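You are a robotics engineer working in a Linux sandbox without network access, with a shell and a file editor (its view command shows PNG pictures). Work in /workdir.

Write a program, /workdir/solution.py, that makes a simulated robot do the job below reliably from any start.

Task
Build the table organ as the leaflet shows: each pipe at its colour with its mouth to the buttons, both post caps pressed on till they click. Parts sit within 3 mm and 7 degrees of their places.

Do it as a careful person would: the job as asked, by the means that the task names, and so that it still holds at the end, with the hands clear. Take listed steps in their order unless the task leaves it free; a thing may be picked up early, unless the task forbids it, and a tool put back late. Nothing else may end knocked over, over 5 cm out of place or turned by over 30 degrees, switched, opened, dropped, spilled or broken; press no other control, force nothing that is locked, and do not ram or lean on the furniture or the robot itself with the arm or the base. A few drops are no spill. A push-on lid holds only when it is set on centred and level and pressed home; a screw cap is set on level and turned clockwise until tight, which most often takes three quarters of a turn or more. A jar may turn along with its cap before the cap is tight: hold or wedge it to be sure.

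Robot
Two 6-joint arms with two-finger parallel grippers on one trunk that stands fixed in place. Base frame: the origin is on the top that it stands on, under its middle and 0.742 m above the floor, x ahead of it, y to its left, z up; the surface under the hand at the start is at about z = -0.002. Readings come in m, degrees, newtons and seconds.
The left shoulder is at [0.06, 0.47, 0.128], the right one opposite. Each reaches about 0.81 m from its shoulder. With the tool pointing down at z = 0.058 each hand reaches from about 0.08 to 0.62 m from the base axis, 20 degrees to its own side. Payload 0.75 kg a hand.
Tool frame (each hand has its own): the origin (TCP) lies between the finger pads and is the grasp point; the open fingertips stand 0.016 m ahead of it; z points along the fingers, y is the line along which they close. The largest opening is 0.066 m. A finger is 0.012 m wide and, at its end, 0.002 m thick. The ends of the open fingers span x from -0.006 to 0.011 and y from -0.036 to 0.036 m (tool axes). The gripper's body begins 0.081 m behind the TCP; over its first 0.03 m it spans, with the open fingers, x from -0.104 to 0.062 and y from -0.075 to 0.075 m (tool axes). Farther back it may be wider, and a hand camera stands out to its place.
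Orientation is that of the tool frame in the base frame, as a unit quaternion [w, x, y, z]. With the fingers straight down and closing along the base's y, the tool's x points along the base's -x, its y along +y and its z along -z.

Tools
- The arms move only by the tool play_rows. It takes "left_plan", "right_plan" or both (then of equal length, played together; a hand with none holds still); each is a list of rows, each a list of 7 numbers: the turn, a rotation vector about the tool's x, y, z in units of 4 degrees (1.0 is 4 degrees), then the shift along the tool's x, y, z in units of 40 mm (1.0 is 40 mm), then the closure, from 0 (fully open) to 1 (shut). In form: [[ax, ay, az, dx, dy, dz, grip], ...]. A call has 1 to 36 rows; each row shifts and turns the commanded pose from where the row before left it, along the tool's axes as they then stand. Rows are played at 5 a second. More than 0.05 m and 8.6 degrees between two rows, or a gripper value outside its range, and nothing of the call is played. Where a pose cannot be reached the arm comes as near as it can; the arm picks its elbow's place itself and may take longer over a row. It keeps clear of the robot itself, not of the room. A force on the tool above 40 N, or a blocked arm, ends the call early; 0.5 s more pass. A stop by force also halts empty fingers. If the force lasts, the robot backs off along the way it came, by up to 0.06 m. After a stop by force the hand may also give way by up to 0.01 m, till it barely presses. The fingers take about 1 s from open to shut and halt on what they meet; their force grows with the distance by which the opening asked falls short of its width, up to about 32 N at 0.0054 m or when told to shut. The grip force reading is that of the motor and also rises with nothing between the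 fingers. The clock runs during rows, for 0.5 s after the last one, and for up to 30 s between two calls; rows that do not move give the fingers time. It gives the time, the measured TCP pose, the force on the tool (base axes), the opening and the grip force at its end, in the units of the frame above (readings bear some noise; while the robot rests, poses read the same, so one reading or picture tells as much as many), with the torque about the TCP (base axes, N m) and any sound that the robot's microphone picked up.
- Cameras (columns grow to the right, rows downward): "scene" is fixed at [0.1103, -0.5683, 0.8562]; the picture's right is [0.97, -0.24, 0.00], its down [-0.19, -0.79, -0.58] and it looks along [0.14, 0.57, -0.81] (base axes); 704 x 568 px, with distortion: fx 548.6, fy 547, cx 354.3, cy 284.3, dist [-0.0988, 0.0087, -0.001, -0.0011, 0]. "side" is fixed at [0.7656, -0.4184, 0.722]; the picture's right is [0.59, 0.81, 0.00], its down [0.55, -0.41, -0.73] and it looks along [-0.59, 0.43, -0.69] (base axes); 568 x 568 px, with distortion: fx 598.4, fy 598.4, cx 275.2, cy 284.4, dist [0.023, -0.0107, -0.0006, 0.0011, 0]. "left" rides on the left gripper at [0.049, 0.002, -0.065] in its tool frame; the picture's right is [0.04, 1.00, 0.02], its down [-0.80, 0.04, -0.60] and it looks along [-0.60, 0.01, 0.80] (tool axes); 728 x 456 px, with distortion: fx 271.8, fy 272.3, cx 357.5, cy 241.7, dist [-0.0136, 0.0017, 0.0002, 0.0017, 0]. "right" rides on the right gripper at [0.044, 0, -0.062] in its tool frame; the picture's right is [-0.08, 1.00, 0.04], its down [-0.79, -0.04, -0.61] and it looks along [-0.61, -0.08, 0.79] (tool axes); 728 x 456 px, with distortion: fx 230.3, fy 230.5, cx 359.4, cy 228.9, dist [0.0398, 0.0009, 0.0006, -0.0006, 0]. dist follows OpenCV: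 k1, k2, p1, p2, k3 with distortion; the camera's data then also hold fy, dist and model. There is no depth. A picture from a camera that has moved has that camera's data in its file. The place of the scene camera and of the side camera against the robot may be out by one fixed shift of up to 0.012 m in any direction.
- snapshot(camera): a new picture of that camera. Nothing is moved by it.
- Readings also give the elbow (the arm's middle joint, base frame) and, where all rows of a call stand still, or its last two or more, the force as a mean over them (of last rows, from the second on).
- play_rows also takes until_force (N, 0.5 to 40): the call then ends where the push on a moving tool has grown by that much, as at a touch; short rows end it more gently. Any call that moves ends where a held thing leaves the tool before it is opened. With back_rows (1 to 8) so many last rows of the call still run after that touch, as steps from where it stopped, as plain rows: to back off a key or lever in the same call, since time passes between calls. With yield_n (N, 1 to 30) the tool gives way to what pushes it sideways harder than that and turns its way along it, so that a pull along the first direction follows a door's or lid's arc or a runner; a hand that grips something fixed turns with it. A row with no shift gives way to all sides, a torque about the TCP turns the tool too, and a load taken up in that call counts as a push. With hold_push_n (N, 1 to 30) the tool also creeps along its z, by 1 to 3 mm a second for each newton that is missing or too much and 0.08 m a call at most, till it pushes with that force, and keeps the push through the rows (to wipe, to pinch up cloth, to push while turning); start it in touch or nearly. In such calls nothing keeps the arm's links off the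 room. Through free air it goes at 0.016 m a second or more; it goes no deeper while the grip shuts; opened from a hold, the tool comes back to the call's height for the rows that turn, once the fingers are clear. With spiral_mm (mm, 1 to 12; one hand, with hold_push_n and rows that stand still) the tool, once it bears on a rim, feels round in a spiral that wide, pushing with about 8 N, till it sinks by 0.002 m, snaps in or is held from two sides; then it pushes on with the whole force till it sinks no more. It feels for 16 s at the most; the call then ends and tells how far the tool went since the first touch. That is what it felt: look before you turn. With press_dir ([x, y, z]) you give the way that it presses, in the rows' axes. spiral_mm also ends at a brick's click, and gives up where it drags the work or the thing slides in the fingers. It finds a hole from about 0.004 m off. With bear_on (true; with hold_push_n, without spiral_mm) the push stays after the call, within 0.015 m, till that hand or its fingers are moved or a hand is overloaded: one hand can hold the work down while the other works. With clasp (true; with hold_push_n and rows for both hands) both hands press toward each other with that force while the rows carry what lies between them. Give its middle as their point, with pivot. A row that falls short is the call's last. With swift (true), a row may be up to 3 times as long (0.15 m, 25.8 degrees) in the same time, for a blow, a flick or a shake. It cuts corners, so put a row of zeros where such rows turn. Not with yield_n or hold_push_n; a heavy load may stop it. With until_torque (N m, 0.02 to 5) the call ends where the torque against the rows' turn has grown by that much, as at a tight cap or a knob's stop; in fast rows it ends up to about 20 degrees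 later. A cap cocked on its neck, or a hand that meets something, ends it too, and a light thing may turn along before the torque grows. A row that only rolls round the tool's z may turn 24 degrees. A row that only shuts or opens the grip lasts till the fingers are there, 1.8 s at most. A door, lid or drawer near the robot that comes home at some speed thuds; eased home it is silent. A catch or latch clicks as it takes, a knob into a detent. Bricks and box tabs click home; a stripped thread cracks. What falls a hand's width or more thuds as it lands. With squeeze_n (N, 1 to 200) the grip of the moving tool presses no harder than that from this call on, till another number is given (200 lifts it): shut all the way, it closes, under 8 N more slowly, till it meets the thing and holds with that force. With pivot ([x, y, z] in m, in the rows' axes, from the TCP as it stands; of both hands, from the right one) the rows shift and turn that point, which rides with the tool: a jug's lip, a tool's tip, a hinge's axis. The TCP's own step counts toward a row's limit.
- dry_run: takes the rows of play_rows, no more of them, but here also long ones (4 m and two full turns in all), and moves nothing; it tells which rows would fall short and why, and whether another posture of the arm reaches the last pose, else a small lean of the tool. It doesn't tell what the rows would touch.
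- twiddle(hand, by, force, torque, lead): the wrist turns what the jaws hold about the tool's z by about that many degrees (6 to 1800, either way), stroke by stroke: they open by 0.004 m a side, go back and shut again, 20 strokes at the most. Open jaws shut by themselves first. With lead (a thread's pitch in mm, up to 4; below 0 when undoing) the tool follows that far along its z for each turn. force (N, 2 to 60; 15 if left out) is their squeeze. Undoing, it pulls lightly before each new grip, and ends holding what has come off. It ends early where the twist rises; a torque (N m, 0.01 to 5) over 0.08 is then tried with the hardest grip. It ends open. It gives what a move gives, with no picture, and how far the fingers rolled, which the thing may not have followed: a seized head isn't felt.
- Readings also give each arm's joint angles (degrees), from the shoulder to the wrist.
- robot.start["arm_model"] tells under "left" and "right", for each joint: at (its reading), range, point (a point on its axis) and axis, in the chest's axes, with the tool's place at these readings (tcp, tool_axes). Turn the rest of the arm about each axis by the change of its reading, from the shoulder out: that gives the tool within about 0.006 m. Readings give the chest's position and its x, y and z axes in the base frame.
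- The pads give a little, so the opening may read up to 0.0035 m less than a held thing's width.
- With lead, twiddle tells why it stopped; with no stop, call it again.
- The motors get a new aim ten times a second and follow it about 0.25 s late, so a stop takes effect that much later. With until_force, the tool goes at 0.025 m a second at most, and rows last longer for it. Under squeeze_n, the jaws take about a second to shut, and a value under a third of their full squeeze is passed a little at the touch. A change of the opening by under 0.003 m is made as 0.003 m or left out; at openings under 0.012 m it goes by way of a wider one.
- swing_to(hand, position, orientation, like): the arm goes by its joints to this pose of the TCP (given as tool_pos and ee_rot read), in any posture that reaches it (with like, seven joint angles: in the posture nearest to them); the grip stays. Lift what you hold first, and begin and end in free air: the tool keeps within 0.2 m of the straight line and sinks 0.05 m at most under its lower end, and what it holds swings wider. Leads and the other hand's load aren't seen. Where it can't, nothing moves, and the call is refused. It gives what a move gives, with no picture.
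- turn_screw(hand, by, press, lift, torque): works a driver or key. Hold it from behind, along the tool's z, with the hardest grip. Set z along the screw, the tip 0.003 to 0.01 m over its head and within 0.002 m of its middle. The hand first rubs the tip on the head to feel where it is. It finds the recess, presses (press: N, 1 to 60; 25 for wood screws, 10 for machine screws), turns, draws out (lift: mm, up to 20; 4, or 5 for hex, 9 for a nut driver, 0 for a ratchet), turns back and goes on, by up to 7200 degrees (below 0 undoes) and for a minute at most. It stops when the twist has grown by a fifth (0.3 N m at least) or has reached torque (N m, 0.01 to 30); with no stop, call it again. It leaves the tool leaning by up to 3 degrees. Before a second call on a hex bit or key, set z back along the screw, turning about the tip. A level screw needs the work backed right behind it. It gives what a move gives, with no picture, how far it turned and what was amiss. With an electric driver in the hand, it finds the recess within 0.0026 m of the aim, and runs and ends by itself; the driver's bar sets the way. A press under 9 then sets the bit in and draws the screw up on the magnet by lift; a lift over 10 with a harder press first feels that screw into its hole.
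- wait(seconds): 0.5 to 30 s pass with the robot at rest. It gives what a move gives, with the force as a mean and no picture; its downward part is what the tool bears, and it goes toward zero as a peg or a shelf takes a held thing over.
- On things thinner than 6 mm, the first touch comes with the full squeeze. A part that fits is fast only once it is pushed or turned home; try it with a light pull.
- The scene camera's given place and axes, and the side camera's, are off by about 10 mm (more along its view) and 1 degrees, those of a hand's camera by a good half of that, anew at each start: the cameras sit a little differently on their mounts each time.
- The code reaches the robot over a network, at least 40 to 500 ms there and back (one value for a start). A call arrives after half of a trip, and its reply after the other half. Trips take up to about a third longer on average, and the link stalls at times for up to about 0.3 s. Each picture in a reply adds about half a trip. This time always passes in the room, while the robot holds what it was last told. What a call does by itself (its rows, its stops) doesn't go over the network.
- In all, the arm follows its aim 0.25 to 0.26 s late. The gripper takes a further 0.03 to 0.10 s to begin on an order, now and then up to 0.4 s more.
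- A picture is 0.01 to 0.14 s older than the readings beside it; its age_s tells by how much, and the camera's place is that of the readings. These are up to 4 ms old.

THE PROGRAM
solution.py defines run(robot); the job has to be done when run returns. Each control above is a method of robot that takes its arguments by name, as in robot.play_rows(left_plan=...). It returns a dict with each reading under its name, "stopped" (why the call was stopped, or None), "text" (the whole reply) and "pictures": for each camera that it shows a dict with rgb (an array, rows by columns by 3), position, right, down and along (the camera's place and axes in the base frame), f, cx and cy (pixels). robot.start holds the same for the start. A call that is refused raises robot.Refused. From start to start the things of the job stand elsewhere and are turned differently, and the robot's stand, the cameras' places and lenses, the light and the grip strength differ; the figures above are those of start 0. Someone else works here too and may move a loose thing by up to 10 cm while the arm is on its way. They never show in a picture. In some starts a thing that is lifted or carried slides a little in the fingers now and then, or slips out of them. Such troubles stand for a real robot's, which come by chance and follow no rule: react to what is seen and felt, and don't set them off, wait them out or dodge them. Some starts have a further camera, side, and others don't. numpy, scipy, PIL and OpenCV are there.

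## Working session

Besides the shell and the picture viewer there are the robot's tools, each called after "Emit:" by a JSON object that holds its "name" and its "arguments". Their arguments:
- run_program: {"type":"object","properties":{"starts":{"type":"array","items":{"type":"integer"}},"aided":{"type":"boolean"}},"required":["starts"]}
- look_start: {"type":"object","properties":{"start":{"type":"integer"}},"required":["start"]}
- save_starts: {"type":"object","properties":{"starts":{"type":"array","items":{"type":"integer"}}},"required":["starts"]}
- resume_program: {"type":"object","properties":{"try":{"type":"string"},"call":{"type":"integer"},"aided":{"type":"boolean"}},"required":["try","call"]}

Start 0 reads:
time_s: 0.0
left_tool_pos: [0.3291, 0.1274, 0.2324]
left_ee_rot: [-0.008, 0.004, 1.0, 0.01]
left_force: [0.0, -0.4, 0.5]
left_moment: [-0.03, 0.02, 0.01]
left_opening: 0.066
left_gripper_force: 0.0
left_joint angles: [51.9, 16.5, 0.0, 67.2, 0.1, 97.8, 51.4]
left_elbow: [0.1481, 0.3582, 0.3989]
right_tool_pos: [0.3203, -0.147, 0.2336]
right_ee_rot: [-0.007, -0.004, 1.0, -0.007]
right_force: [-0.6, 0.5, 0.8]
right_moment: [-0.01, 0.02, -0.04]
right_opening: 0.066
right_gripper_force: 0.0
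right_joint angles: [51.1, 11.8, 0.0, 73.6, 0.2, 95.7, 50.6]
right_elbow: [0.1349, -0.3771, 0.409]
chest position: [0.0002, 0.0002, 0.128]
chest axes: [[1.0, -0.0005, 0.0], [0.0005, 1.0, 0.0], [0.0, 0.0, 1.0]]
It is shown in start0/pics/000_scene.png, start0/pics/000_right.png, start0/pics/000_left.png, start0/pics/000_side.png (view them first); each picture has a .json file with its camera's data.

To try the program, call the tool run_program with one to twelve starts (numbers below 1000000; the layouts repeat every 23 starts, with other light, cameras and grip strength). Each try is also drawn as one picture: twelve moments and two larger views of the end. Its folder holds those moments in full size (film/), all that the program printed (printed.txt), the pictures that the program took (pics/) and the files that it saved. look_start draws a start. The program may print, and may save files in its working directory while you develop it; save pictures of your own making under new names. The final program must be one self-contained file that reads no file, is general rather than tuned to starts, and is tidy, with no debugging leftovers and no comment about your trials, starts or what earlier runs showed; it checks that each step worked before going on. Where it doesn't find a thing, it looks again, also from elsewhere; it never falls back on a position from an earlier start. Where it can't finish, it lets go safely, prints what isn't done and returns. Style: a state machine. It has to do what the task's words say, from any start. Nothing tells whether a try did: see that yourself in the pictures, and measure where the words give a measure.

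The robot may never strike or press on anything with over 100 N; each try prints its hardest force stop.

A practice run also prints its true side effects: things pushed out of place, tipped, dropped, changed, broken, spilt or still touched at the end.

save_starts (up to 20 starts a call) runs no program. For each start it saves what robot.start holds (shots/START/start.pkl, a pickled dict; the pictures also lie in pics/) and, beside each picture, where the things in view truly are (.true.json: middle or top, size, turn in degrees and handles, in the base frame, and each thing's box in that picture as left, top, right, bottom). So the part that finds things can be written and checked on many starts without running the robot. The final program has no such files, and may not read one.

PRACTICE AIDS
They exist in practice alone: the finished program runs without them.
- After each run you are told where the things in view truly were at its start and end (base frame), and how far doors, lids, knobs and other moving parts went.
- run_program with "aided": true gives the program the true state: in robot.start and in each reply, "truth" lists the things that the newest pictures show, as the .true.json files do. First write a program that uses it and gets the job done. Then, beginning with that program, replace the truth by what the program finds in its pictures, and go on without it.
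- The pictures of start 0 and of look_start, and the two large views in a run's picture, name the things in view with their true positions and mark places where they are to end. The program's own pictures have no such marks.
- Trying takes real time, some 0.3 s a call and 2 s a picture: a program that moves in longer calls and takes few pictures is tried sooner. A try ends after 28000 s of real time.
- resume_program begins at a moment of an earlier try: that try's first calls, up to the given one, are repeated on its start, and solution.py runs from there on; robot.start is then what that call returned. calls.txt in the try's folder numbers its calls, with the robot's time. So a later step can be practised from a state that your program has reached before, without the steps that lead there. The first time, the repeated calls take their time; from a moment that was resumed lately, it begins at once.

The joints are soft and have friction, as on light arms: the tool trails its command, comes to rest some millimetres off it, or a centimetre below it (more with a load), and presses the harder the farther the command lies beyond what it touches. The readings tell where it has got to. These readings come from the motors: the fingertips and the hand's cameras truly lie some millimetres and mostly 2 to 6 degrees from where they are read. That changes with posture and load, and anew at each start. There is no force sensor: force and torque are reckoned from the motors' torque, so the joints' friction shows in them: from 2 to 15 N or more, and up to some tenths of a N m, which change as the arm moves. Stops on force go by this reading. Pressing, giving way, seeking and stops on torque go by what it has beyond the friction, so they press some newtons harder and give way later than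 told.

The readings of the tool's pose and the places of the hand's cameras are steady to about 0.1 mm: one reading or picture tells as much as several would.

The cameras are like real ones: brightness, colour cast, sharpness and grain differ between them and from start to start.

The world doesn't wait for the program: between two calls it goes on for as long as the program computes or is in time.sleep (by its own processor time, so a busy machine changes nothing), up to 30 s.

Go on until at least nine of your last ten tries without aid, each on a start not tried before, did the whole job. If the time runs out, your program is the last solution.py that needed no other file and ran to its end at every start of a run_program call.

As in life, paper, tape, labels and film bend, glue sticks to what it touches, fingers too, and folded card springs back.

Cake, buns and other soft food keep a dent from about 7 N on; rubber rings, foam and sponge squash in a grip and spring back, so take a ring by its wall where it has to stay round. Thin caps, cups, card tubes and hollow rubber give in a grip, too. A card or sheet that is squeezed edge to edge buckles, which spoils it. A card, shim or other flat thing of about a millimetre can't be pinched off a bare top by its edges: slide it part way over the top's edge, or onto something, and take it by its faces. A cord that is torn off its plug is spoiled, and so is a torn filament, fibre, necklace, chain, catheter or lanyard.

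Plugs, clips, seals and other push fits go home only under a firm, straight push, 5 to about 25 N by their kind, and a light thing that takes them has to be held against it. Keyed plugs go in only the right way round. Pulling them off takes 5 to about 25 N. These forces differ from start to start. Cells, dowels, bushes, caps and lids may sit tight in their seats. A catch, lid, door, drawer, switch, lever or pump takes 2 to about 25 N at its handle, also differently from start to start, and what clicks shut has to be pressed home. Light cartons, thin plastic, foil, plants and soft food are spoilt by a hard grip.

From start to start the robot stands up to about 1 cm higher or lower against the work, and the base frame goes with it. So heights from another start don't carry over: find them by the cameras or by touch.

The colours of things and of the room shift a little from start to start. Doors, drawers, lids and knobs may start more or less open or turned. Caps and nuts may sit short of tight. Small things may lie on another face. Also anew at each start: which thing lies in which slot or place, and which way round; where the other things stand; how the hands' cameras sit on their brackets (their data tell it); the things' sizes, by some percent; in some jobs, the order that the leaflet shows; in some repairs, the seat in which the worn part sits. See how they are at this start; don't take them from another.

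```bash
cd /workdir; ls -laR . | head -60; cat start0/pics/*.json | head -150; nproc; python3 -c "import cv2,scipy,numpy;print(cv2.__version__,scipy.__version__,numpy.__version__)"
```

```text
.:
total 16
drwxr-xr-x  4 agent agent 4096 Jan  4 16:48 .
drwxr-xr-x 22 root  root  4096 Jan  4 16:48 ..
drwxr-xr-x  2 agent agent 4096 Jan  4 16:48 pics
drwxr-xr-x  3 agent agent 4096 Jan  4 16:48 start0

./pics:
total 8
drwxr-xr-x 2 agent agent 4096 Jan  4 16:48 .
drwxr-xr-x 4 agent agent 4096 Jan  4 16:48 ..

./start0:
total 12
drwxr-xr-x 3 agent agent 4096 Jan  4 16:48 .
drwxr-xr-x 4 agent agent 4096 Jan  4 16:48 ..
drwxr-xr-x 2 agent agent 4096 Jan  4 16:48 pics

./start0/pics:
total 1952
drwxr-xr-x 2 agent agent   4096 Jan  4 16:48 .
drwxr-xr-x 3 agent agent   4096 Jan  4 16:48 ..
-rw-r--r-- 1 agent agent    275 Jan  1  1970 000_left.json
-rw-r--r-- 1 agent agent 446390 Jan  1  1970 000_left.png
-rw-r--r-- 1 agent agent    274 Jan  1  1970 000_right.json
-rw-r--r-- 1 agent agent 394086 Jan  1  1970 000_right.png
-rw-r--r-- 1 agent agent    278 Jan  1  1970 000_scene.json
-rw-r--r-- 1 agent agent 636918 Jan  1  1970 000_scene.png
-rw-r--r-- 1 agent agent    274 Jan  1  1970 000_side.json
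-rw-r--r-- 1 agent agent 491163 Jan  1  1970 000_side.png
{"position": [0.2798, 0.1271, 0.2977], "right": [-0.0291, 0.9996, 0.002], "down": [0.8082, 0.0223, 0.5884], "along": [0.5882, 0.0187, -0.8085], "f": 271.8, "cx": 357.5, "cy": 241.7, "fy": 272.3, "dist": [-0.0136, 0.0017, 0.0002, 0.0017, 0], "model": "radial", "age_s": 0.052}{"position": [0.2776, -0.146, 0.2969], "right": [0.0757, 0.9957, -0.0528], "down": [0.8, -0.0291, 0.5993], "along": [0.5953, -0.0875, -0.7988], "f": 230.3, "cx": 359.4, "cy": 228.9, "fy": 230.5, "dist": [0.0398, 0.0009, 0.0006, -0.0006, 0], "model": "radial", "age_s": 0.04}{"position": [0.1103, -0.5683, 0.8562], "right": [0.9714, -0.2373, 0.0], "down": [-0.1928, -0.7891, -0.5833], "along": [0.1384, 0.5666, -0.8123], "f": 548.6, "cx": 354.3, "cy": 284.3, "fy": 547.0, "dist": [-0.0988, 0.0087, -0.001, -0.0011, 0], "model": "radial", "age_s": 0.068}{"position": [0.7656, -0.4184, 0.722], "right": [0.591, 0.8067, 0.0], "down": [0.5531, -0.4052, -0.7279], "along": [-0.5872, 0.4302, -0.6857], "f": 598.4, "cx": 275.2, "cy": 284.4, "fy": 598.4, "dist": [0.023, -0.0107, -0.0006, 0.0011, 0], "model": "radial", "age_s": 0.075}2
4.12.0 1.16.1 2.3.5
```

View /workdir/start0/pics/000_scene.png

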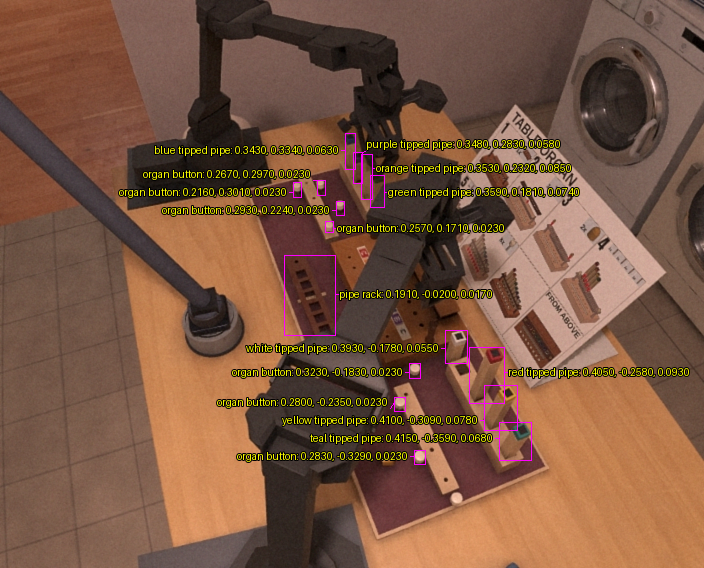

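View /workdir/start0/pics/000_side.png

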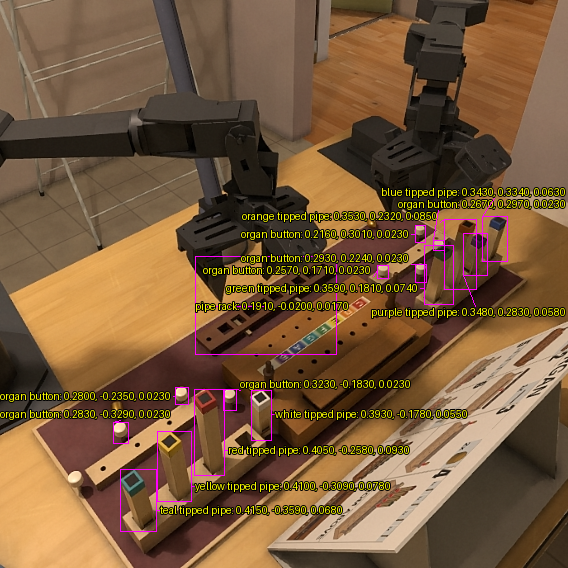

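View /workdir/start0/pics/000_left.png

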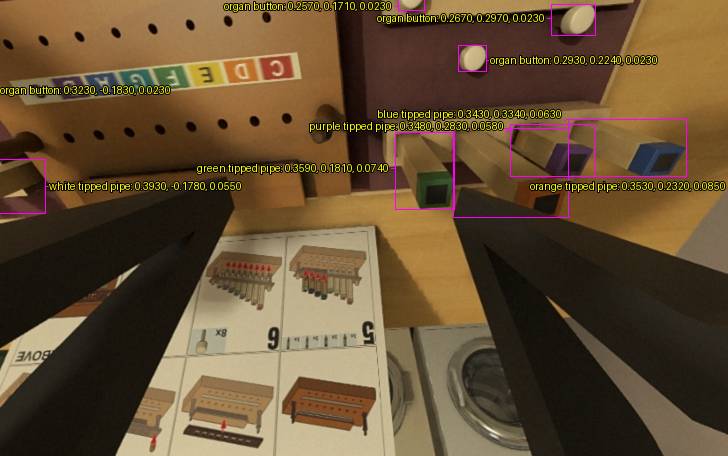

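View /workdir/start0/pics/000_right.png

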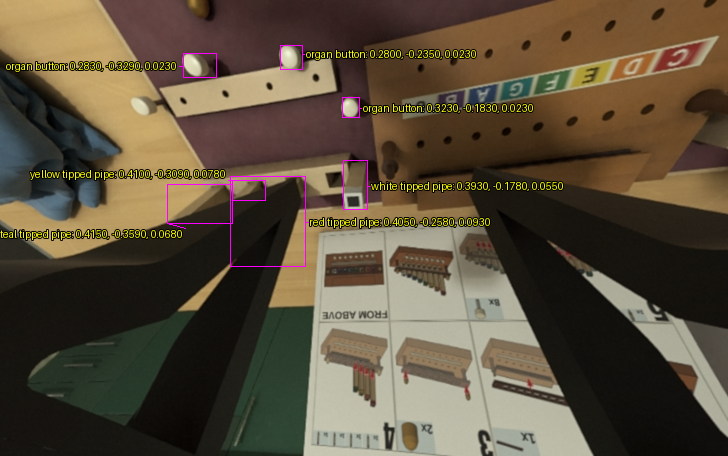

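Emit:
{"name": "save_starts", "arguments": {"starts": [0,1,2,3,4,5,6,7,8,9,10,11,12,13,14,15,16,17,18,19]}}

```text
shots/0: start.pkl, pics/000_scene.true.json, pics/000_right.true.json, pics/000_left.true.json, pics/000_side.true.json
shots/1: start.pkl, pics/000_scene.true.json, pics/000_right.true.json, pics/000_left.true.json, pics/000_side.true.json
shots/2: start.pkl, pics/000_scene.true.json, pics/000_right.true.json, pics/000_left.true.json, pics/000_side.true.json
shots/3: start.pkl, pics/000_scene.true.json, pics/000_right.true.json, pics/000_left.true.json, pics/000_side.true.json
shots/4: start.pkl, pics/000_scene.true.json, pics/000_right.true.json, pics/000_left.true.json, pics/000_side.true.json
shots/5: start.pkl, pics/000_scene.true.json, pics/000_right.true.json, pics/000_left.true.json, pics/000_side.true.json
shots/6: start.pkl, pics/000_scene.true.json, pics/000_right.true.json, pics/000_left.true.json, pics/000_side.true.json
shots/7: start.pkl, pics/000_scene.true.json, pics/000_right.true.json, pics/000_left.true.json, pics/000_side.true.json
shots/8: start.pkl, pics/000_scene.true.json, pics/000_right.true.json, pics/000_left.true.json, pics/000_side.true.json
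shots/9: start.pkl, pics/000_scene.true.json, pics/000_right.true.json, pics/000_left.true.json, pics/000_side.true.json
shots/10: start.pkl, pics/000_scene.true.json, pics/000_right.true.json, pics/000_left.true.json, pics/000_side.true.json
shots/11: start.pkl, pics/000_scene.true.json, pics/000_right.true.json, pics/000_left.true.json, pics/000_side.true.json
shots/12: start.pkl, pics/000_scene.true.json, pics/000_right.true.json, pics/000_left.true.json, pics/000_side.true.json
shots/13: start.pkl, pics/000_scene.true.json, pics/000_right.true.json, pics/000_left.true.json, pics/000_side.true.json
shots/14: start.pkl, pics/000_scene.true.json, pics/000_right.true.json, pics/000_left.true.json, pics/000_side.true.json
shots/15: start.pkl, pics/000_scene.true.json, pics/000_right.true.json, pics/000_left.true.json, pics/000_side.true.json
shots/16: start.pkl, pics/000_scene.true.json, pics/000_right.true.json, pics/000_left.true.json, pics/000_side.true.json
shots/17: start.pkl, pics/000_scene.true.json, pics/000_right.true.json, pics/000_left.true.json, pics/000_side.true.json
shots/18: start.pkl, pics/000_scene.true.json, pics/000_right.true.json, pics/000_left.true.json, pics/000_side.true.json
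shots/19: start.pkl, pics/000_scene.true.json, pics/000_right.true.json, pics/000_left.true.json, pics/000_side.true.json
```

Emit:
{"name": "look_start", "arguments": {"start": 1}}

```text
time_s: 0.0
left_tool_pos: [0.284, 0.0539, 0.28]
left_ee_rot: [-0.006, 0.003, 1.0, 0.01]
left_force: [1.3, 0.1, 0.9]
left_moment: [0.02, 0.03, 0.03]
left_opening: 0.0659
left_gripper_force: 0.0
left_joint angles: [61.7, 30.6, 0.0, 35.1, 0.1, 115.7, 61.4]
left_elbow: [0.1568, 0.29, 0.3558]
right_tool_pos: [0.3191, -0.1485, 0.2344]
right_ee_rot: [-0.008, -0.004, 1.0, -0.009]
right_force: [0.8, 0.1, 1.1]
right_moment: [-0.02, 0.0, 0.0]
right_opening: 0.0659
right_gripper_force: 0.1
right_joint angles: [51.1, 11.6, 0.0, 73.7, 0.1, 96.0, 50.7]
right_elbow: [0.1342, -0.378, 0.4098]
chest position: [0.0001, -0.0, 0.1279]
chest axes: [[1.0, -0.0003, 0.0], [0.0003, 1.0, 0.0], [0.0, 0.0, 1.0]]
pictures: runs/002_start1/pics/000_scene.png, runs/002_start1/pics/000_right.png, runs/002_start1/pics/000_left.png, runs/002_start1/pics/000_side.png
```

```bash
cd /workdir; ls -R shots/0; for c in scene side left right; do echo $c; cat shots/0/pics/000_$c.true.json; echo; done; python3 -c "
import pickle
d=pickle.load(open('shots/0/start.pkl','rb'))
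for k,v in d.items():
    if k=='pictures':
        for c,p in v.items(): print(c,{a:(b if a!='rgb' else b.shape) for a,b in p.items()})
    else: print(repr(k),v)
"
```

```text
shots/0:
pics
start.pkl

shots/0/pics:
000_left.json
000_left.png
000_left.true.json
000_right.json
000_right.png
000_right.true.json
000_scene.json
000_scene.png
000_scene.true.json
000_side.json
000_side.png
000_side.true.json
scene
{"time_s": 0.0, "things": [{"name": "pipe rack", "centre": [0.191, -0.02, 0.017], "size": [0.279, 0.041, 0.008], "yaw": 97.0, "tilt": 0, "foot_top_z": [0.013, 0.021], "box": [284, 255, 335, 335]}, {"name": "red tipped pipe", "centre": [0.405, -0.258, 0.093], "size": [0.019, 0.019, 0.176], "yaw": 1.0, "tilt": 0, "foot_top_z": [0.005, 0.181], "box": [469, 347, 504, 403]}, {"name": "organ button", "centre": [0.257, 0.171, 0.023], "size": [0.017, 0.017, 0.035], "yaw": 63.0, "tilt": 0, "foot_top_z": [0.005, 0.041], "box": [325, 221, 333, 232]}, {"name": "orange tipped pipe", "centre": [0.353, 0.232, 0.085], "size": [0.019, 0.019, 0.159], "yaw": -168.0, "tilt": 0, "foot_top_z": [0.005, 0.164], "box": [361, 154, 372, 199]}, {"name": "organ button", "centre": [0.293, 0.224, 0.023], "size": [0.017, 0.017, 0.035], "yaw": 120.0, "tilt": 0, "foot_top_z": [0.005, 0.041], "box": [336, 201, 344, 215]}, {"name": "yellow tipped pipe", "centre": [0.41, -0.309, 0.078], "size": [0.019, 0.019, 0.145], "yaw": -168.0, "tilt": 0, "foot_top_z": [0.005, 0.15], "box": [484, 385, 517, 430]}, {"name": "organ button", "centre": [0.267, 0.297, 0.023], "size": [0.017, 0.017, 0.035], "yaw": 39.0, "tilt": 0, "foot_top_z": [0.005, 0.041], "box": [317, 180, 325, 195]}, {"name": "green tipped pipe", "centre": [0.359, 0.181, 0.074], "size": [0.019, 0.019, 0.137], "yaw": 96.0, "tilt": 0, "foot_top_z": [0.005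, 0.143], "box": [370, 175, 384, 207]}, {"name": "organ button", "centre": [0.216, 0.301, 0.023], "size": [0.017, 0.017, 0.035], "yaw": 67.0, "tilt": 0, "foot_top_z": [0.005, 0.041], "box": [293, 182, 301, 197]}, {"name": "teal tipped pipe", "centre": [0.415, -0.359, 0.068], "size": [0.019, 0.019, 0.125], "yaw": 96.0, "tilt": 0, "foot_top_z": [0.005, 0.13], "box": [499, 422, 531, 460]}, {"name": "organ button", "centre": [0.323, -0.183, 0.023], "size": [0.017, 0.017, 0.035], "yaw": 158.0, "tilt": 0, "foot_top_z": [0.005, 0.041], "box": [409, 363, 420, 378]}, {"name": "blue tipped pipe", "centre": [0.343, 0.334, 0.063], "size": [0.019, 0.019, 0.114], "yaw": 96.0, "tilt": 0, "foot_top_z": [0.005, 0.12], "box": [345, 133, 355, 169]}, {"name": "organ button", "centre": [0.28, -0.235, 0.023], "size": [0.017, 0.017, 0.035], "yaw": -154.0, "tilt": 0, "foot_top_z": [0.005, 0.041], "box": [394, 397, 405, 411]}, {"name": "purple tipped pipe", "centre": [0.348, 0.283, 0.058], "size": [0.019, 0.019, 0.104], "yaw": 0.0, "tilt": 0, "foot_top_z": [0.005, 0.11], "box": [353, 152, 362, 183]}, {"name": "organ button", "centre": [0.283, -0.329, 0.023], "size": [0.017, 0.017, 0.035], "yaw": -65.0, "tilt": 0, "foot_top_z": [0.005, 0.041], "box": [414, 450, 425, 464]}, {"name": "white tipped pipe", "centre": [0.393, -0.178, 0.055], "size": [0.019, 0.019, 0.099], "yaw": 92.0, "tilt": 0, "foot_top_z": [0.005, 0.104], "box": [445, 330, 467, 363]}]}
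side
{"time_s": 0.0, "things": [{"name": "pipe rack", "centre": [0.191, -0.02, 0.017], "size": [0.279, 0.041, 0.008], "yaw": 97.0, "tilt": 0, "foot_top_z": [0.013, 0.021], "box": [195, 256, 336, 354]}, {"name": "red tipped pipe", "centre": [0.405, -0.258, 0.093], "size": [0.019, 0.019, 0.176], "yaw": 1.0, "tilt": 0, "foot_top_z": [0.005, 0.181], "box": [194, 389, 224, 475]}, {"name": "organ button", "centre": [0.257, 0.171, 0.023], "size": [0.017, 0.017, 0.035], "yaw": 63.0, "tilt": 0, "foot_top_z": [0.005, 0.041], "box": [377, 265, 388, 278]}, {"name": "orange tipped pipe", "centre": [0.353, 0.232, 0.085], "size": [0.019, 0.019, 0.159], "yaw": -168.0, "tilt": 0, "foot_top_z": [0.005, 0.164], "box": [444, 219, 476, 289]}, {"name": "organ button", "centre": [0.293, 0.224, 0.023], "size": [0.017, 0.017, 0.035], "yaw": 120.0, "tilt": 0, "foot_top_z": [0.005, 0.041], "box": [415, 264, 426, 282]}, {"name": "yellow tipped pipe", "centre": [0.41, -0.309, 0.078], "size": [0.019, 0.019, 0.145], "yaw": -168.0, "tilt": 0, "foot_top_z": [0.005, 0.15], "box": [157, 431, 191, 501]}, {"name": "organ button", "centre": [0.267, 0.297, 0.023], "size": [0.017, 0.017, 0.035], "yaw": 39.0, "tilt": 0, "foot_top_z": [0.005, 0.041], "box": [433, 240, 444, 250]}, {"name": "green tipped pipe", "centre": [0.359, 0.181, 0.074], "size": [0.019, 0.019, 0.137], "yaw": 96.0, "tilt": 0, "foot_top_z": [0.005, 0.143], "box": [424, 245, 453, 304]}, {"name": "organ button", "centre": [0.216, 0.301, 0.023], "size": [0.017, 0.017, 0.035], "yaw": 67.0, "tilt": 0, "foot_top_z": [0.005, 0.041], "box": [415, 225, 425, 242]}, {"name": "teal tipped pipe", "centre": [0.415, -0.359, 0.068], "size": [0.019, 0.019, 0.125], "yaw": 96.0, "tilt": 0, "foot_top_z": [0.005, 0.13], "box": [120, 469, 156, 531]}, {"name": "organ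 button", "centre": [0.323, -0.183, 0.023], "size": [0.017, 0.017, 0.035], "yaw": 158.0, "tilt": 0, "foot_top_z": [0.005, 0.041], "box": [223, 389, 236, 410]}, {"name": "blue tipped pipe", "centre": [0.343, 0.334, 0.063], "size": [0.019, 0.019, 0.114], "yaw": 96.0, "tilt": 0, "foot_top_z": [0.005, 0.12], "box": [482, 216, 507, 261]}, {"name": "organ button", "centre": [0.28, -0.235, 0.023], "size": [0.017, 0.017, 0.035], "yaw": -154.0, "tilt": 0, "foot_top_z": [0.005, 0.041], "box": [175, 387, 188, 404]}, {"name": "purple tipped pipe", "centre": [0.348, 0.283, 0.058], "size": [0.019, 0.019, 0.104], "yaw": 0.0, "tilt": 0, "foot_top_z": [0.005, 0.11], "box": [463, 233, 487, 275]}, {"name": "organ button", "centre": [0.283, -0.329, 0.023], "size": [0.017, 0.017, 0.035], "yaw": -65.0, "tilt": 0, "foot_top_z": [0.005, 0.041], "box": [113, 422, 128, 443]}, {"name": "white tipped pipe", "centre": [0.393, -0.178, 0.055], "size": [0.019, 0.019, 0.099], "yaw": 92.0, "tilt": 0, "foot_top_z": [0.005, 0.104], "box": [251, 390, 271, 440]}]}
left
{"time_s": 0.0, "things": [{"name": "pipe rack", "centre": [0.191, -0.02, 0.017], "size": [0.279, 0.041, 0.008], "yaw": 97.0, "tilt": 0, "foot_top_z": [0.013, 0.021]}, {"name": "red tipped pipe", "centre": [0.405, -0.258, 0.093], "size": [0.019, 0.019, 0.176], "yaw": 1.0, "tilt": 0, "foot_top_z": [0.005, 0.181]}, {"name": "organ button", "centre": [0.257, 0.171, 0.023], "size": [0.017, 0.017, 0.035], "yaw": 63.0, "tilt": 0, "foot_top_z": [0.005, 0.041], "box": [398, -7, 424, 10]}, {"name": "orange tipped pipe", "centre": [0.353, 0.232, 0.085], "size": [0.019, 0.019, 0.159], "yaw": -168.0, "tilt": 0, "foot_top_z": [0.005, 0.164], "box": [453, 128, 568, 217]}, {"name": "organ button", "centre": [0.293, 0.224, 0.023], "size": [0.017, 0.017, 0.035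], "yaw": 120.0, "tilt": 0, "foot_top_z": [0.005, 0.041], "box": [458, 45, 486, 71]}, {"name": "yellow tipped pipe", "centre": [0.41, -0.309, 0.078], "size": [0.019, 0.019, 0.145], "yaw": -168.0, "tilt": 0, "foot_top_z": [0.005, 0.15]}, {"name": "organ button", "centre": [0.267, 0.297, 0.023], "size": [0.017, 0.017, 0.035], "yaw": 39.0, "tilt": 0, "foot_top_z": [0.005, 0.041], "box": [551, 4, 595, 35]}, {"name": "green tipped pipe", "centre": [0.359, 0.181, 0.074], "size": [0.019, 0.019, 0.137], "yaw": 96.0, "tilt": 0, "foot_top_z": [0.005, 0.143], "box": [395, 132, 454, 209]}, {"name": "organ button", "centre": [0.216, 0.301, 0.023], "size": [0.017, 0.017, 0.035], "yaw": 67.0, "tilt": 0, "foot_top_z": [0.005, 0.041]}, {"name": "teal tipped pipe", "centre": [0.415, -0.359, 0.068], "size": [0.019, 0.019, 0.125], "yaw": 96.0, "tilt": 0, "foot_top_z": [0.005, 0.13]}, {"name": "organ button", "centre": [0.323, -0.183, 0.023], "size": [0.017, 0.017, 0.035], "yaw": 158.0, "tilt": 0, "foot_top_z": [0.005, 0.041], "box": [-33, 78, -17, 99]}, {"name": "blue tipped pipe", "centre": [0.343, 0.334, 0.063], "size": [0.019, 0.019, 0.114], "yaw": 96.0, "tilt": 0, "foot_top_z": [0.005, 0.12], "box": [568, 119, 686, 176]}, {"name": "organ button", "centre": [0.28, -0.235, 0.023], "size": [0.017, 0.017, 0.035], "yaw": -154.0, "tilt": 0, "foot_top_z": [0.005, 0.041]}, {"name": "purple tipped pipe", "centre": [0.348, 0.283, 0.058], "size": [0.019, 0.019, 0.104], "yaw": 0.0, "tilt": 0, "foot_top_z": [0.005, 0.11], "box": [510, 124, 594, 176]}, {"name": "organ button", "centre": [0.283, -0.329, 0.023], "size": [0.017, 0.017, 0.035], "yaw": -65.0, "tilt": 0, "foot_top_z": [0.005, 0.041]}, {"name": "white tipped pipe", "centre": [0.393, -0.178, 0.055], "size": [0.019, 0.019, 0.099], "yaw": 92.0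, "tilt": 0, "foot_top_z": [0.005, 0.104], "box": [-33, 159, 45, 213]}]}
right
{"time_s": 0.0, "things": [{"name": "pipe rack", "centre": [0.191, -0.02, 0.017], "size": [0.279, 0.041, 0.008], "yaw": 97.0, "tilt": 0, "foot_top_z": [0.013, 0.021]}, {"name": "red tipped pipe", "centre": [0.405, -0.258, 0.093], "size": [0.019, 0.019, 0.176], "yaw": 1.0, "tilt": 0, "foot_top_z": [0.005, 0.181], "box": [230, 176, 305, 266]}, {"name": "organ button", "centre": [0.257, 0.171, 0.023], "size": [0.017, 0.017, 0.035], "yaw": 63.0, "tilt": 0, "foot_top_z": [0.005, 0.041]}, {"name": "orange tipped pipe", "centre": [0.353, 0.232, 0.085], "size": [0.019, 0.019, 0.159], "yaw": -168.0, "tilt": 0, "foot_top_z": [0.005, 0.164]}, {"name": "organ button", "centre": [0.293, 0.224, 0.023], "size": [0.017, 0.017, 0.035], "yaw": 120.0, "tilt": 0, "foot_top_z": [0.005, 0.041]}, {"name": "yellow tipped pipe", "centre": [0.41, -0.309, 0.078], "size": [0.019, 0.019, 0.145], "yaw": -168.0, "tilt": 0, "foot_top_z": [0.005, 0.15], "box": [232, 180, 265, 200]}, {"name": "organ button", "centre": [0.267, 0.297, 0.023], "size": [0.017, 0.017, 0.035], "yaw": 39.0, "tilt": 0, "foot_top_z": [0.005, 0.041]}, {"name": "green tipped pipe", "centre": [0.359, 0.181, 0.074], "size": [0.019, 0.019, 0.137], "yaw": 96.0, "tilt": 0, "foot_top_z": [0.005, 0.143]}, {"name": "organ button", "centre": [0.216, 0.301, 0.023], "size": [0.017, 0.017, 0.035], "yaw": 67.0, "tilt": 0, "foot_top_z": [0.005, 0.041]}, {"name": "teal tipped pipe", "centre": [0.415, -0.359, 0.068], "size": [0.019, 0.019, 0.125], "yaw": 96.0, "tilt": 0, "foot_top_z": [0.005, 0.13], "box": [167, 184, 232, 223]}, {"name": "organ button", "centre": [0.323, -0.183, 0.023], "size": [0.017, 0.017, 0.035], "yaw": 158.0, "tilt": 0, "foot_top_z": [0.005, 0.041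], "box": [342, 97, 359, 117]}, {"name": "blue tipped pipe", "centre": [0.343, 0.334, 0.063], "size": [0.019, 0.019, 0.114], "yaw": 96.0, "tilt": 0, "foot_top_z": [0.005, 0.12]}, {"name": "organ button", "centre": [0.28, -0.235, 0.023], "size": [0.017, 0.017, 0.035], "yaw": -154.0, "tilt": 0, "foot_top_z": [0.005, 0.041], "box": [280, 45, 302, 69]}, {"name": "purple tipped pipe", "centre": [0.348, 0.283, 0.058], "size": [0.019, 0.019, 0.104], "yaw": 0.0, "tilt": 0, "foot_top_z": [0.005, 0.11]}, {"name": "organ button", "centre": [0.283, -0.329, 0.023], "size": [0.017, 0.017, 0.035], "yaw": -65.0, "tilt": 0, "foot_top_z": [0.005, 0.041], "box": [183, 53, 216, 77]}, {"name": "white tipped pipe", "centre": [0.393, -0.178, 0.055], "size": [0.019, 0.019, 0.099], "yaw": 92.0, "tilt": 0, "foot_top_z": [0.005, 0.104], "box": [343, 160, 367, 209]}]}
'stopped' None
'text' time_s: 0.0
left_tool_pos: [0.3291, 0.1274, 0.2324]
left_ee_rot: [-0.008, 0.004, 1.0, 0.01]
left_force: [0.0, -0.4, 0.5]
left_moment: [-0.03, 0.02, 0.01]
left_opening: 0.066
left_gripper_force: 0.0
left_joint angles: [51.9, 16.5, 0.0, 67.2, 0.1, 97.8, 51.4]
left_elbow: [0.1481, 0.3582, 0.3989]
right_tool_pos: [0.3203, -0.147, 0.2336]
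right_ee_rot: [-0.007, -0.004, 1.0, -0.007]
right_force: [-0.6, 0.5, 0.8]
right_moment: [-0.01, 0.02, -0.04]
right_opening: 0.066
right_gripper_force: 0.0
right_joint angles: [51.1, 11.8, 0.0, 73.6, 0.2, 95.7, 50.6]
right_elbow: [0.1349, -0.3771, 0.409]
chest position: [0.0002, 0.0002, 0.128]
chest axes: [[1.0, -0.0005, 0.0], [0.0005, 1.0, 0.0], [0.0, 0.0, 1.0]]
'time_s' 0.0
'left_tool_pos' [0.3291, 0.1274, 0.2324]
'left_ee_rot' [-0.008, 0.004, 1.0, 0.01]
'left_force' [0.0, -0.4, 0.5]
'left_moment' [-0.03, 0.02, 0.01]
'left_opening' 0.066
'left_gripper_force' 0.0
'left_joint angles' [51.9, 16.5, 0.0, 67.2, 0.1, 97.8, 51.4]
'left_elbow' [0.1481, 0.3582, 0.3989]
'right_tool_pos' [0.3203, -0.147, 0.2336]
'right_ee_rot' [-0.007, -0.004, 1.0, -0.007]
'right_force' [-0.6, 0.5, 0.8]
'right_moment' [-0.01, 0.02, -0.04]
'right_opening' 0.066
'right_gripper_force' 0.0
'right_joint angles' [51.1, 11.8, 0.0, 73.6, 0.2, 95.7, 50.6]
'right_elbow' [0.1349, -0.3771, 0.409]
'chest position' [0.0002, 0.0002, 0.128]
'chest axes' [[1.0, -0.0005, 0.0], [0.0005, 1.0, 0.0], [0.0, 0.0, 1.0]]
scene {'position': array([ 0.1103, -0.5683,  0.8562]), 'right': array([ 0.9714, -0.2373,  0.    ]), 'down': array([-0.1928, -0.7891, -0.5833]), 'along': array([ 0.1384,  0.5666, -0.8123]), 'f': 548.6, 'cx': 354.3, 'cy': 284.3, 'fy': 547.0, 'dist': array([-0.0988,  0.0087, -0.001 , -0.0011,  0.    ]), 'model': 'radial', 'age_s': 0.068, 'rgb': (568, 704, 3)}
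right {'position': array([ 0.2776, -0.146 ,  0.2969]), 'right': array([ 0.0757,  0.9957, -0.0528]), 'down': array([ 0.8   , -0.0291,  0.5993]), 'along': array([ 0.5953, -0.0875, -0.7988]), 'f': 230.3, 'cx': 359.4, 'cy': 228.9, 'fy': 230.5, 'dist': array([ 0.0398,  0.0009,  0.0006, -0.0006,  0.    ]), 'model': 'radial', 'age_s': 0.04, 'rgb': (456, 728, 3)}
left {'position': array([0.2798, 0.1271, 0.2977]), 'right': array([-0.0291,  0.9996,  0.002 ]), 'down': array([0.8082, 0.0223, 0.5884]), 'along': array([ 0.5882,  0.0187, -0.8085]), 'f': 271.8, 'cx': 357.5, 'cy': 241.7, 'fy': 272.3, 'dist': array([-0.0136,  0.0017,  0.0002,  0.0017,  0.    ]), 'model': 'radial', 'age_s': 0.052, 'rgb': (456, 728, 3)}
side {'position': array([ 0.7656, -0.4184,  0.722 ]), 'right': array([0.591 , 0.8067, 0.    ]), 'down': array([ 0.5531, -0.4052, -0.7279]), 'along': array([-0.5872,  0.4302, -0.6857]), 'f': 598.4, 'cx': 275.2, 'cy': 284.4, 'fy': 598.4, 'dist': array([ 0.023 , -0.0107, -0.0006,  0.0011,  0.    ]), 'model': 'radial', 'age_s': 0.075, 'rgb': (568, 568, 3)}
'arm_model' {'left': {'at': [51.87, 16.47, 0.0, 67.15, 0.06, 97.79, 51.41], 'range': [[-175.0, 175.0], [-104.0, 70.0], [0.0, 0.0], [2.0, 178.0], [-175.0, 175.0], [-105.0, 126.0], [-175.0, 175.0]], 'point': [[0.06, 0.47, -0.048], [0.06, 0.47, 0.0], [0.06, 0.47, 0.0], [0.1478, 0.3582, 0.2708], [0.2705, 0.2018, 0.2931], [0.3319, 0.1237, 0.3042], [0.3302, 0.1256, 0.1995]], 'axis': [[0.0, 0.0, -1.0], [0.7866, 0.6175, 0.0], [0.0, 0.0, 0.0], [0.7866, 0.6175, 0.0], [-0.6136, 0.7817, -0.1111], [0.7867, 0.6174, -0.001], [0.016, -0.0188, 0.9997]], 'slides': [False, False, False, False, False, False, False], 'tcp': [0.3287, 0.1274, 0.1045], 'tool_axes': [[-0.9999, 0.0071, 0.0154], [0.0074, 0.9998, 0.0187], [-0.0152, 0.0188, -0.9997]]}, 'right':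 {'at': [51.05, 11.83, 0.0, 73.6, 0.21, 95.72, 50.57], 'range': [[-175.0, 175.0], [-104.0, 70.0], [0.0, 0.0], [2.0, 178.0], [-175.0, 175.0], [-105.0, 126.0], [-175.0, 175.0]], 'point': [[0.06, -0.47, -0.048], [0.06, -0.47, 0.0], [0.06, -0.47, 0.0], [0.1353, -0.3768, 0.2815], [0.2606, -0.2218, 0.2974], [0.3233, -0.1443, 0.3054], [0.3217, -0.1457, 0.2006]], 'axis': [[0.0, 0.0, 1.0], [-0.7777, 0.6286, 0.0], [0.0, 0.0, 0.0], [-0.7777, 0.6286, 0.0], [0.6266, 0.7752, 0.0797], [-0.7779, 0.6284, 0.0036], [-0.0154, -0.0133, -0.9998]], 'slides': [False, False, False, False, False, False, False], 'tcp': [0.3203, -0.1469, 0.1057], 'tool_axes': [[-0.9999, -0.0079, 0.0147], [-0.0081, 0.9999, -0.0131], [-0.0146, -0.0133, -0.9998]]}}
```

View /workdir/runs/002_start1/pics/000_scene.png

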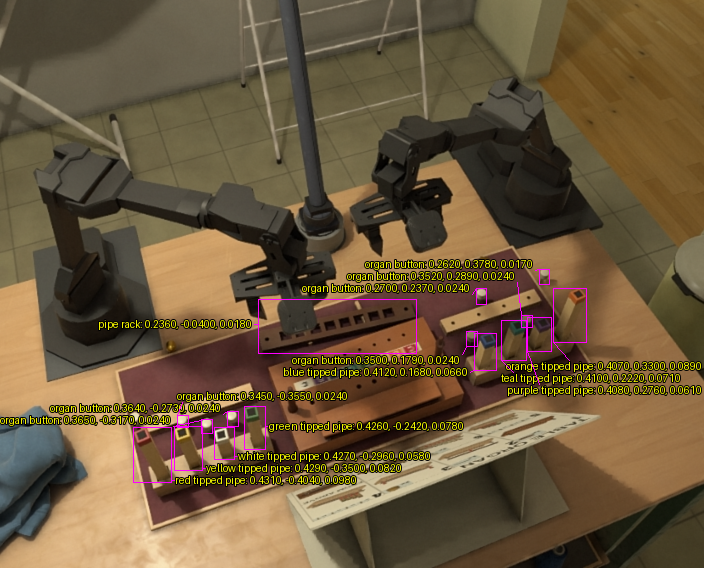

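```bash
cd /workdir; mkdir -p tmp; cat > mont.py <<'E'
import sys,cv2,numpy as np
def mont(files,out,cols,w=None,labels=None):
    ims=[cv2.imread(f) if isinstance(f,str) else f for f in files]
    if w: ims=[cv2.resize(i,(w,int(i.shape[0]*w/i.shape[1])),interpolation=cv2.INTER_AREA if w<i.shape[1] else cv2.INTER_CUBIC) for i in ims]
    H=max(i.shape[0] for i in ims);W=max(i.shape[1] for i in ims)
    rows=(len(ims)+cols-1)//cols
    M=np.zeros((rows*H,cols*W,3),np.uint8)
    for k,i in enumerate(ims):
        r,c=divmod(k,cols);M[r*H:r*H+i.shape[0],c*W:c*W+i.shape[1]]=i
        if labels: cv2.putText(M,str(labels[k]),(c*W+4,r*H+16),0,0.5,(0,255,255),1)
    cv2.imwrite(out,M)
if __name__=='__main__':
    mont(sys.argv[4:],sys.argv[1],int(sys.argv[2]),int(sys.argv[3]) or None,[f.split('/')[-1][:-4] if not f.startswith('shots') else f.split('/')[1] for f in sys.argv[4:]])
E
python3 mont.py tmp/m1.png 3 600 shots/{0,1,2,3,4,5,6,7,8}/pics/000_scene.png
python3 mont.py tmp/m2.png 2 0 shots/{1,2,3}/pics/000_{left,right}.png
python3 - <<'E'
import json,pickle,glob
for s in range(20):
    d=pickle.load(open(f'shots/{s}/start.pkl','rb'))
    print(s,list(d['pictures']),d['left_tool_pos'],d['right_tool_pos'],[(c,p['rgb'].shape[:2],p['f']) for c,p in d['pictures'].items()],d['pictures']['scene']['position'])
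names=set()
for f in glob.glob('shots/*/pics/*.true.json'):
    for t in json.load(open(f))['things']: names.add(t['name'])
print(names)
E
```

```text
0 ['scene', 'right', 'left', 'side'] [0.3291, 0.1274, 0.2324] [0.3203, -0.147, 0.2336] [('scene', (568, 704), 548.6), ('right', (456, 728), 230.3), ('left', (456, 728), 271.8), ('side', (568, 568), 598.4)] [ 0.1103 -0.5683  0.8562]
1 ['scene', 'right', 'left', 'side'] [0.284, 0.0539, 0.28] [0.3191, -0.1485, 0.2344] [('scene', (568, 704), 729.7), ('right', (456, 728), 300.3), ('left', (456, 728), 238.6), ('side', (568, 568), 752.5)] [ 0.9533 -0.2583  1.1823]
2 ['scene', 'right', 'left', 'side'] [0.3149, 0.1592, 0.2308] [0.3139, -0.1606, 0.2525] [('scene', (568, 704), 596.6), ('right', (456, 728), 278.0), ('left', (456, 728), 258.1), ('side', (568, 568), 752.5)] [-0.1214 -0.6858  0.5867]
3 ['scene', 'right', 'left', 'side'] [0.3343, 0.1111, 0.2257] [0.3701, -0.2421, 0.2268] [('scene', (568, 704), 729.7), ('right', (456, 728), 292.1), ('left', (456, 728), 283.7), ('side', (568, 568), 783.0)] [-0.3469  1.0426  1.2418]
4 ['scene', 'right', 'left', 'side'] [0.3293, 0.1292, 0.2718] [0.3077, -0.1719, 0.2288] [('scene', (568, 704), 740.9), ('right', (456, 728), 284.8), ('left', (456, 728), 274.0), ('side', (568, 568), 601.1)] [ 0.0669 -0.7972  1.1406]
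5 ['scene', 'right', 'left', 'side'] [0.3421, 0.0835, 0.2258] [0.2993, -0.1876, 0.2922] [('scene', (568, 704), 729.7), ('right', (456, 728), 281.6), ('left', (456, 728), 269.0), ('side', (568, 568), 635.4)] [-0.3577  0.3868  0.6255]
6 ['scene', 'right', 'left', 'side'] [0.3327, 0.254, 0.2339] [0.3359, -0.1014, 0.2322] [('scene', (568, 704), 565.6), ('right', (456, 728), 285.2), ('left', (456, 728), 302.6), ('side', (568, 568), 745.0)] [ 0.7448 -0.1844  0.8659]
7 ['scene', 'right', 'left', 'side'] [0.3075, 0.1748, 0.2828] [0.327, -0.1304, 0.2656] [('scene', (568, 704), 586.4), ('right', (456, 728), 236.7), ('left', (456, 728), 303.9), ('side', (568, 568), 783.0)] [ 0.6718 -0.5118  0.7185]
8 ['scene', 'right', 'left', 'side'] [0.3683, 0.38, 0.2347] [0.2867, -0.0218, 0.2317] [('scene', (568, 704), 519.9), ('right', (456, 728), 285.7), ('left', (456, 728), 258.3), ('side', (568, 568), 752.5)] [1.0073 0.3255 0.615 ]
9 ['scene', 'right', 'left', 'side'] [0.3301, 0.124, 0.2293] [0.3217, -0.1432, 0.2297] [('scene', (568, 704), 624.9), ('right', (456, 728), 282.0), ('left', (456, 728), 286.5), ('side', (568, 568), 697.8)] [ 0.7786 -0.3043  0.9023]
10 ['scene', 'right', 'left', 'side'] [0.343, 0.0817, 0.2318] [0.2855, -0.2088, 0.2765] [('scene', (568, 704), 617.0), ('right', (456, 728), 260.5), ('left', (456, 728), 325.9), ('side', (568, 568), 648.5)] [0.7507 0.3413 0.788 ]
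11 ['scene', 'right', 'left', 'side'] [0.3384, 0.0988, 0.2255] [0.2955, -0.193, 0.2625] [('scene', (568, 704), 612.2), ('right', (456, 728), 316.7), ('left', (456, 728), 297.1), ('side', (568, 568), 783.0)] [ 0.8722 -0.344   0.8046]
12 ['scene', 'right', 'left', 'side'] [0.3172, 0.1573, 0.2693] [0.3254, -0.1324, 0.2295] [('scene', (568, 704), 744.4), ('right', (456, 728), 254.0), ('left', (456, 728), 321.8), ('side', (568, 568), 655.2)] [0.8621 0.9008 0.799 ]
13 ['scene', 'right', 'left', 'side'] [0.2731, 0.0955, 0.2867] [0.3258, -0.1337, 0.2329] [('scene', (568, 704), 737.0), ('right', (456, 728), 277.5), ('left', (456, 728), 290.5), ('side', (568, 568), 745.0)] [ 1.1699 -0.1952  1.0312]
14 ['scene', 'right', 'left', 'side'] [0.3189, 0.1518, 0.2346] [0.3554, -0.2188, 0.2358] [('scene', (568, 704), 722.5), ('right', (456, 728), 259.0), ('left', (456, 728), 273.0), ('side', (568, 568), 497.3)] [-0.4646  1.1509  1.075 ]
15 ['scene', 'right', 'left', 'side'] [0.2747, 0.0889, 0.2737] [0.3172, -0.1526, 0.2276] [('scene', (568, 704), 642.7), ('right', (456, 728), 274.7), ('left', (456, 728), 302.1), ('side', (568, 568), 764.4)] [ 0.065  -0.5376  0.8504]
16 ['scene', 'right', 'left', 'side'] [0.338, 0.1016, 0.2675] [0.3139, -0.1601, 0.2303] [('scene', (568, 704), 729.7), ('right', (456, 728), 299.8), ('left', (456, 728), 269.7), ('side', (568, 568), 666.5)] [-0.0992 -0.8144  1.0312]
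17 ['scene', 'right', 'left', 'side'] [0.3319, 0.1213, 0.2734] [0.3231, -0.1393, 0.2312] [('scene', (568, 704), 722.5), ('right', (456, 728), 255.0), ('left', (456, 728), 265.8), ('side', (568, 568), 760.0)] [-0.1293 -0.7585  1.0965]
18 ['scene', 'right', 'left', 'side'] [0.3296, 0.1264, 0.2292] [0.3181, -0.1517, 0.2293] [('scene', (568, 704), 715.4), ('right', (456, 728), 265.3), ('left', (456, 728), 307.8), ('side', (568, 568), 570.6)] [-0.0564 -0.7534  1.068 ]
19 ['scene', 'right', 'left', 'side'] [0.3323, 0.1187, 0.2256] [0.3218, -0.1429, 0.2262] [('scene', (568, 704), 607.7), ('right', (456, 728), 309.3), ('left', (456, 728), 287.9), ('side', (568, 568), 767.6)] [0.759  0.5989 0.6787]
{'purple tipped pipe', 'white tipped pipe', 'organ button', 'yellow tipped pipe', 'pipe rack', 'teal tipped pipe', 'orange tipped pipe', 'green tipped pipe', 'red tipped pipe', 'blue tipped pipe'}
```

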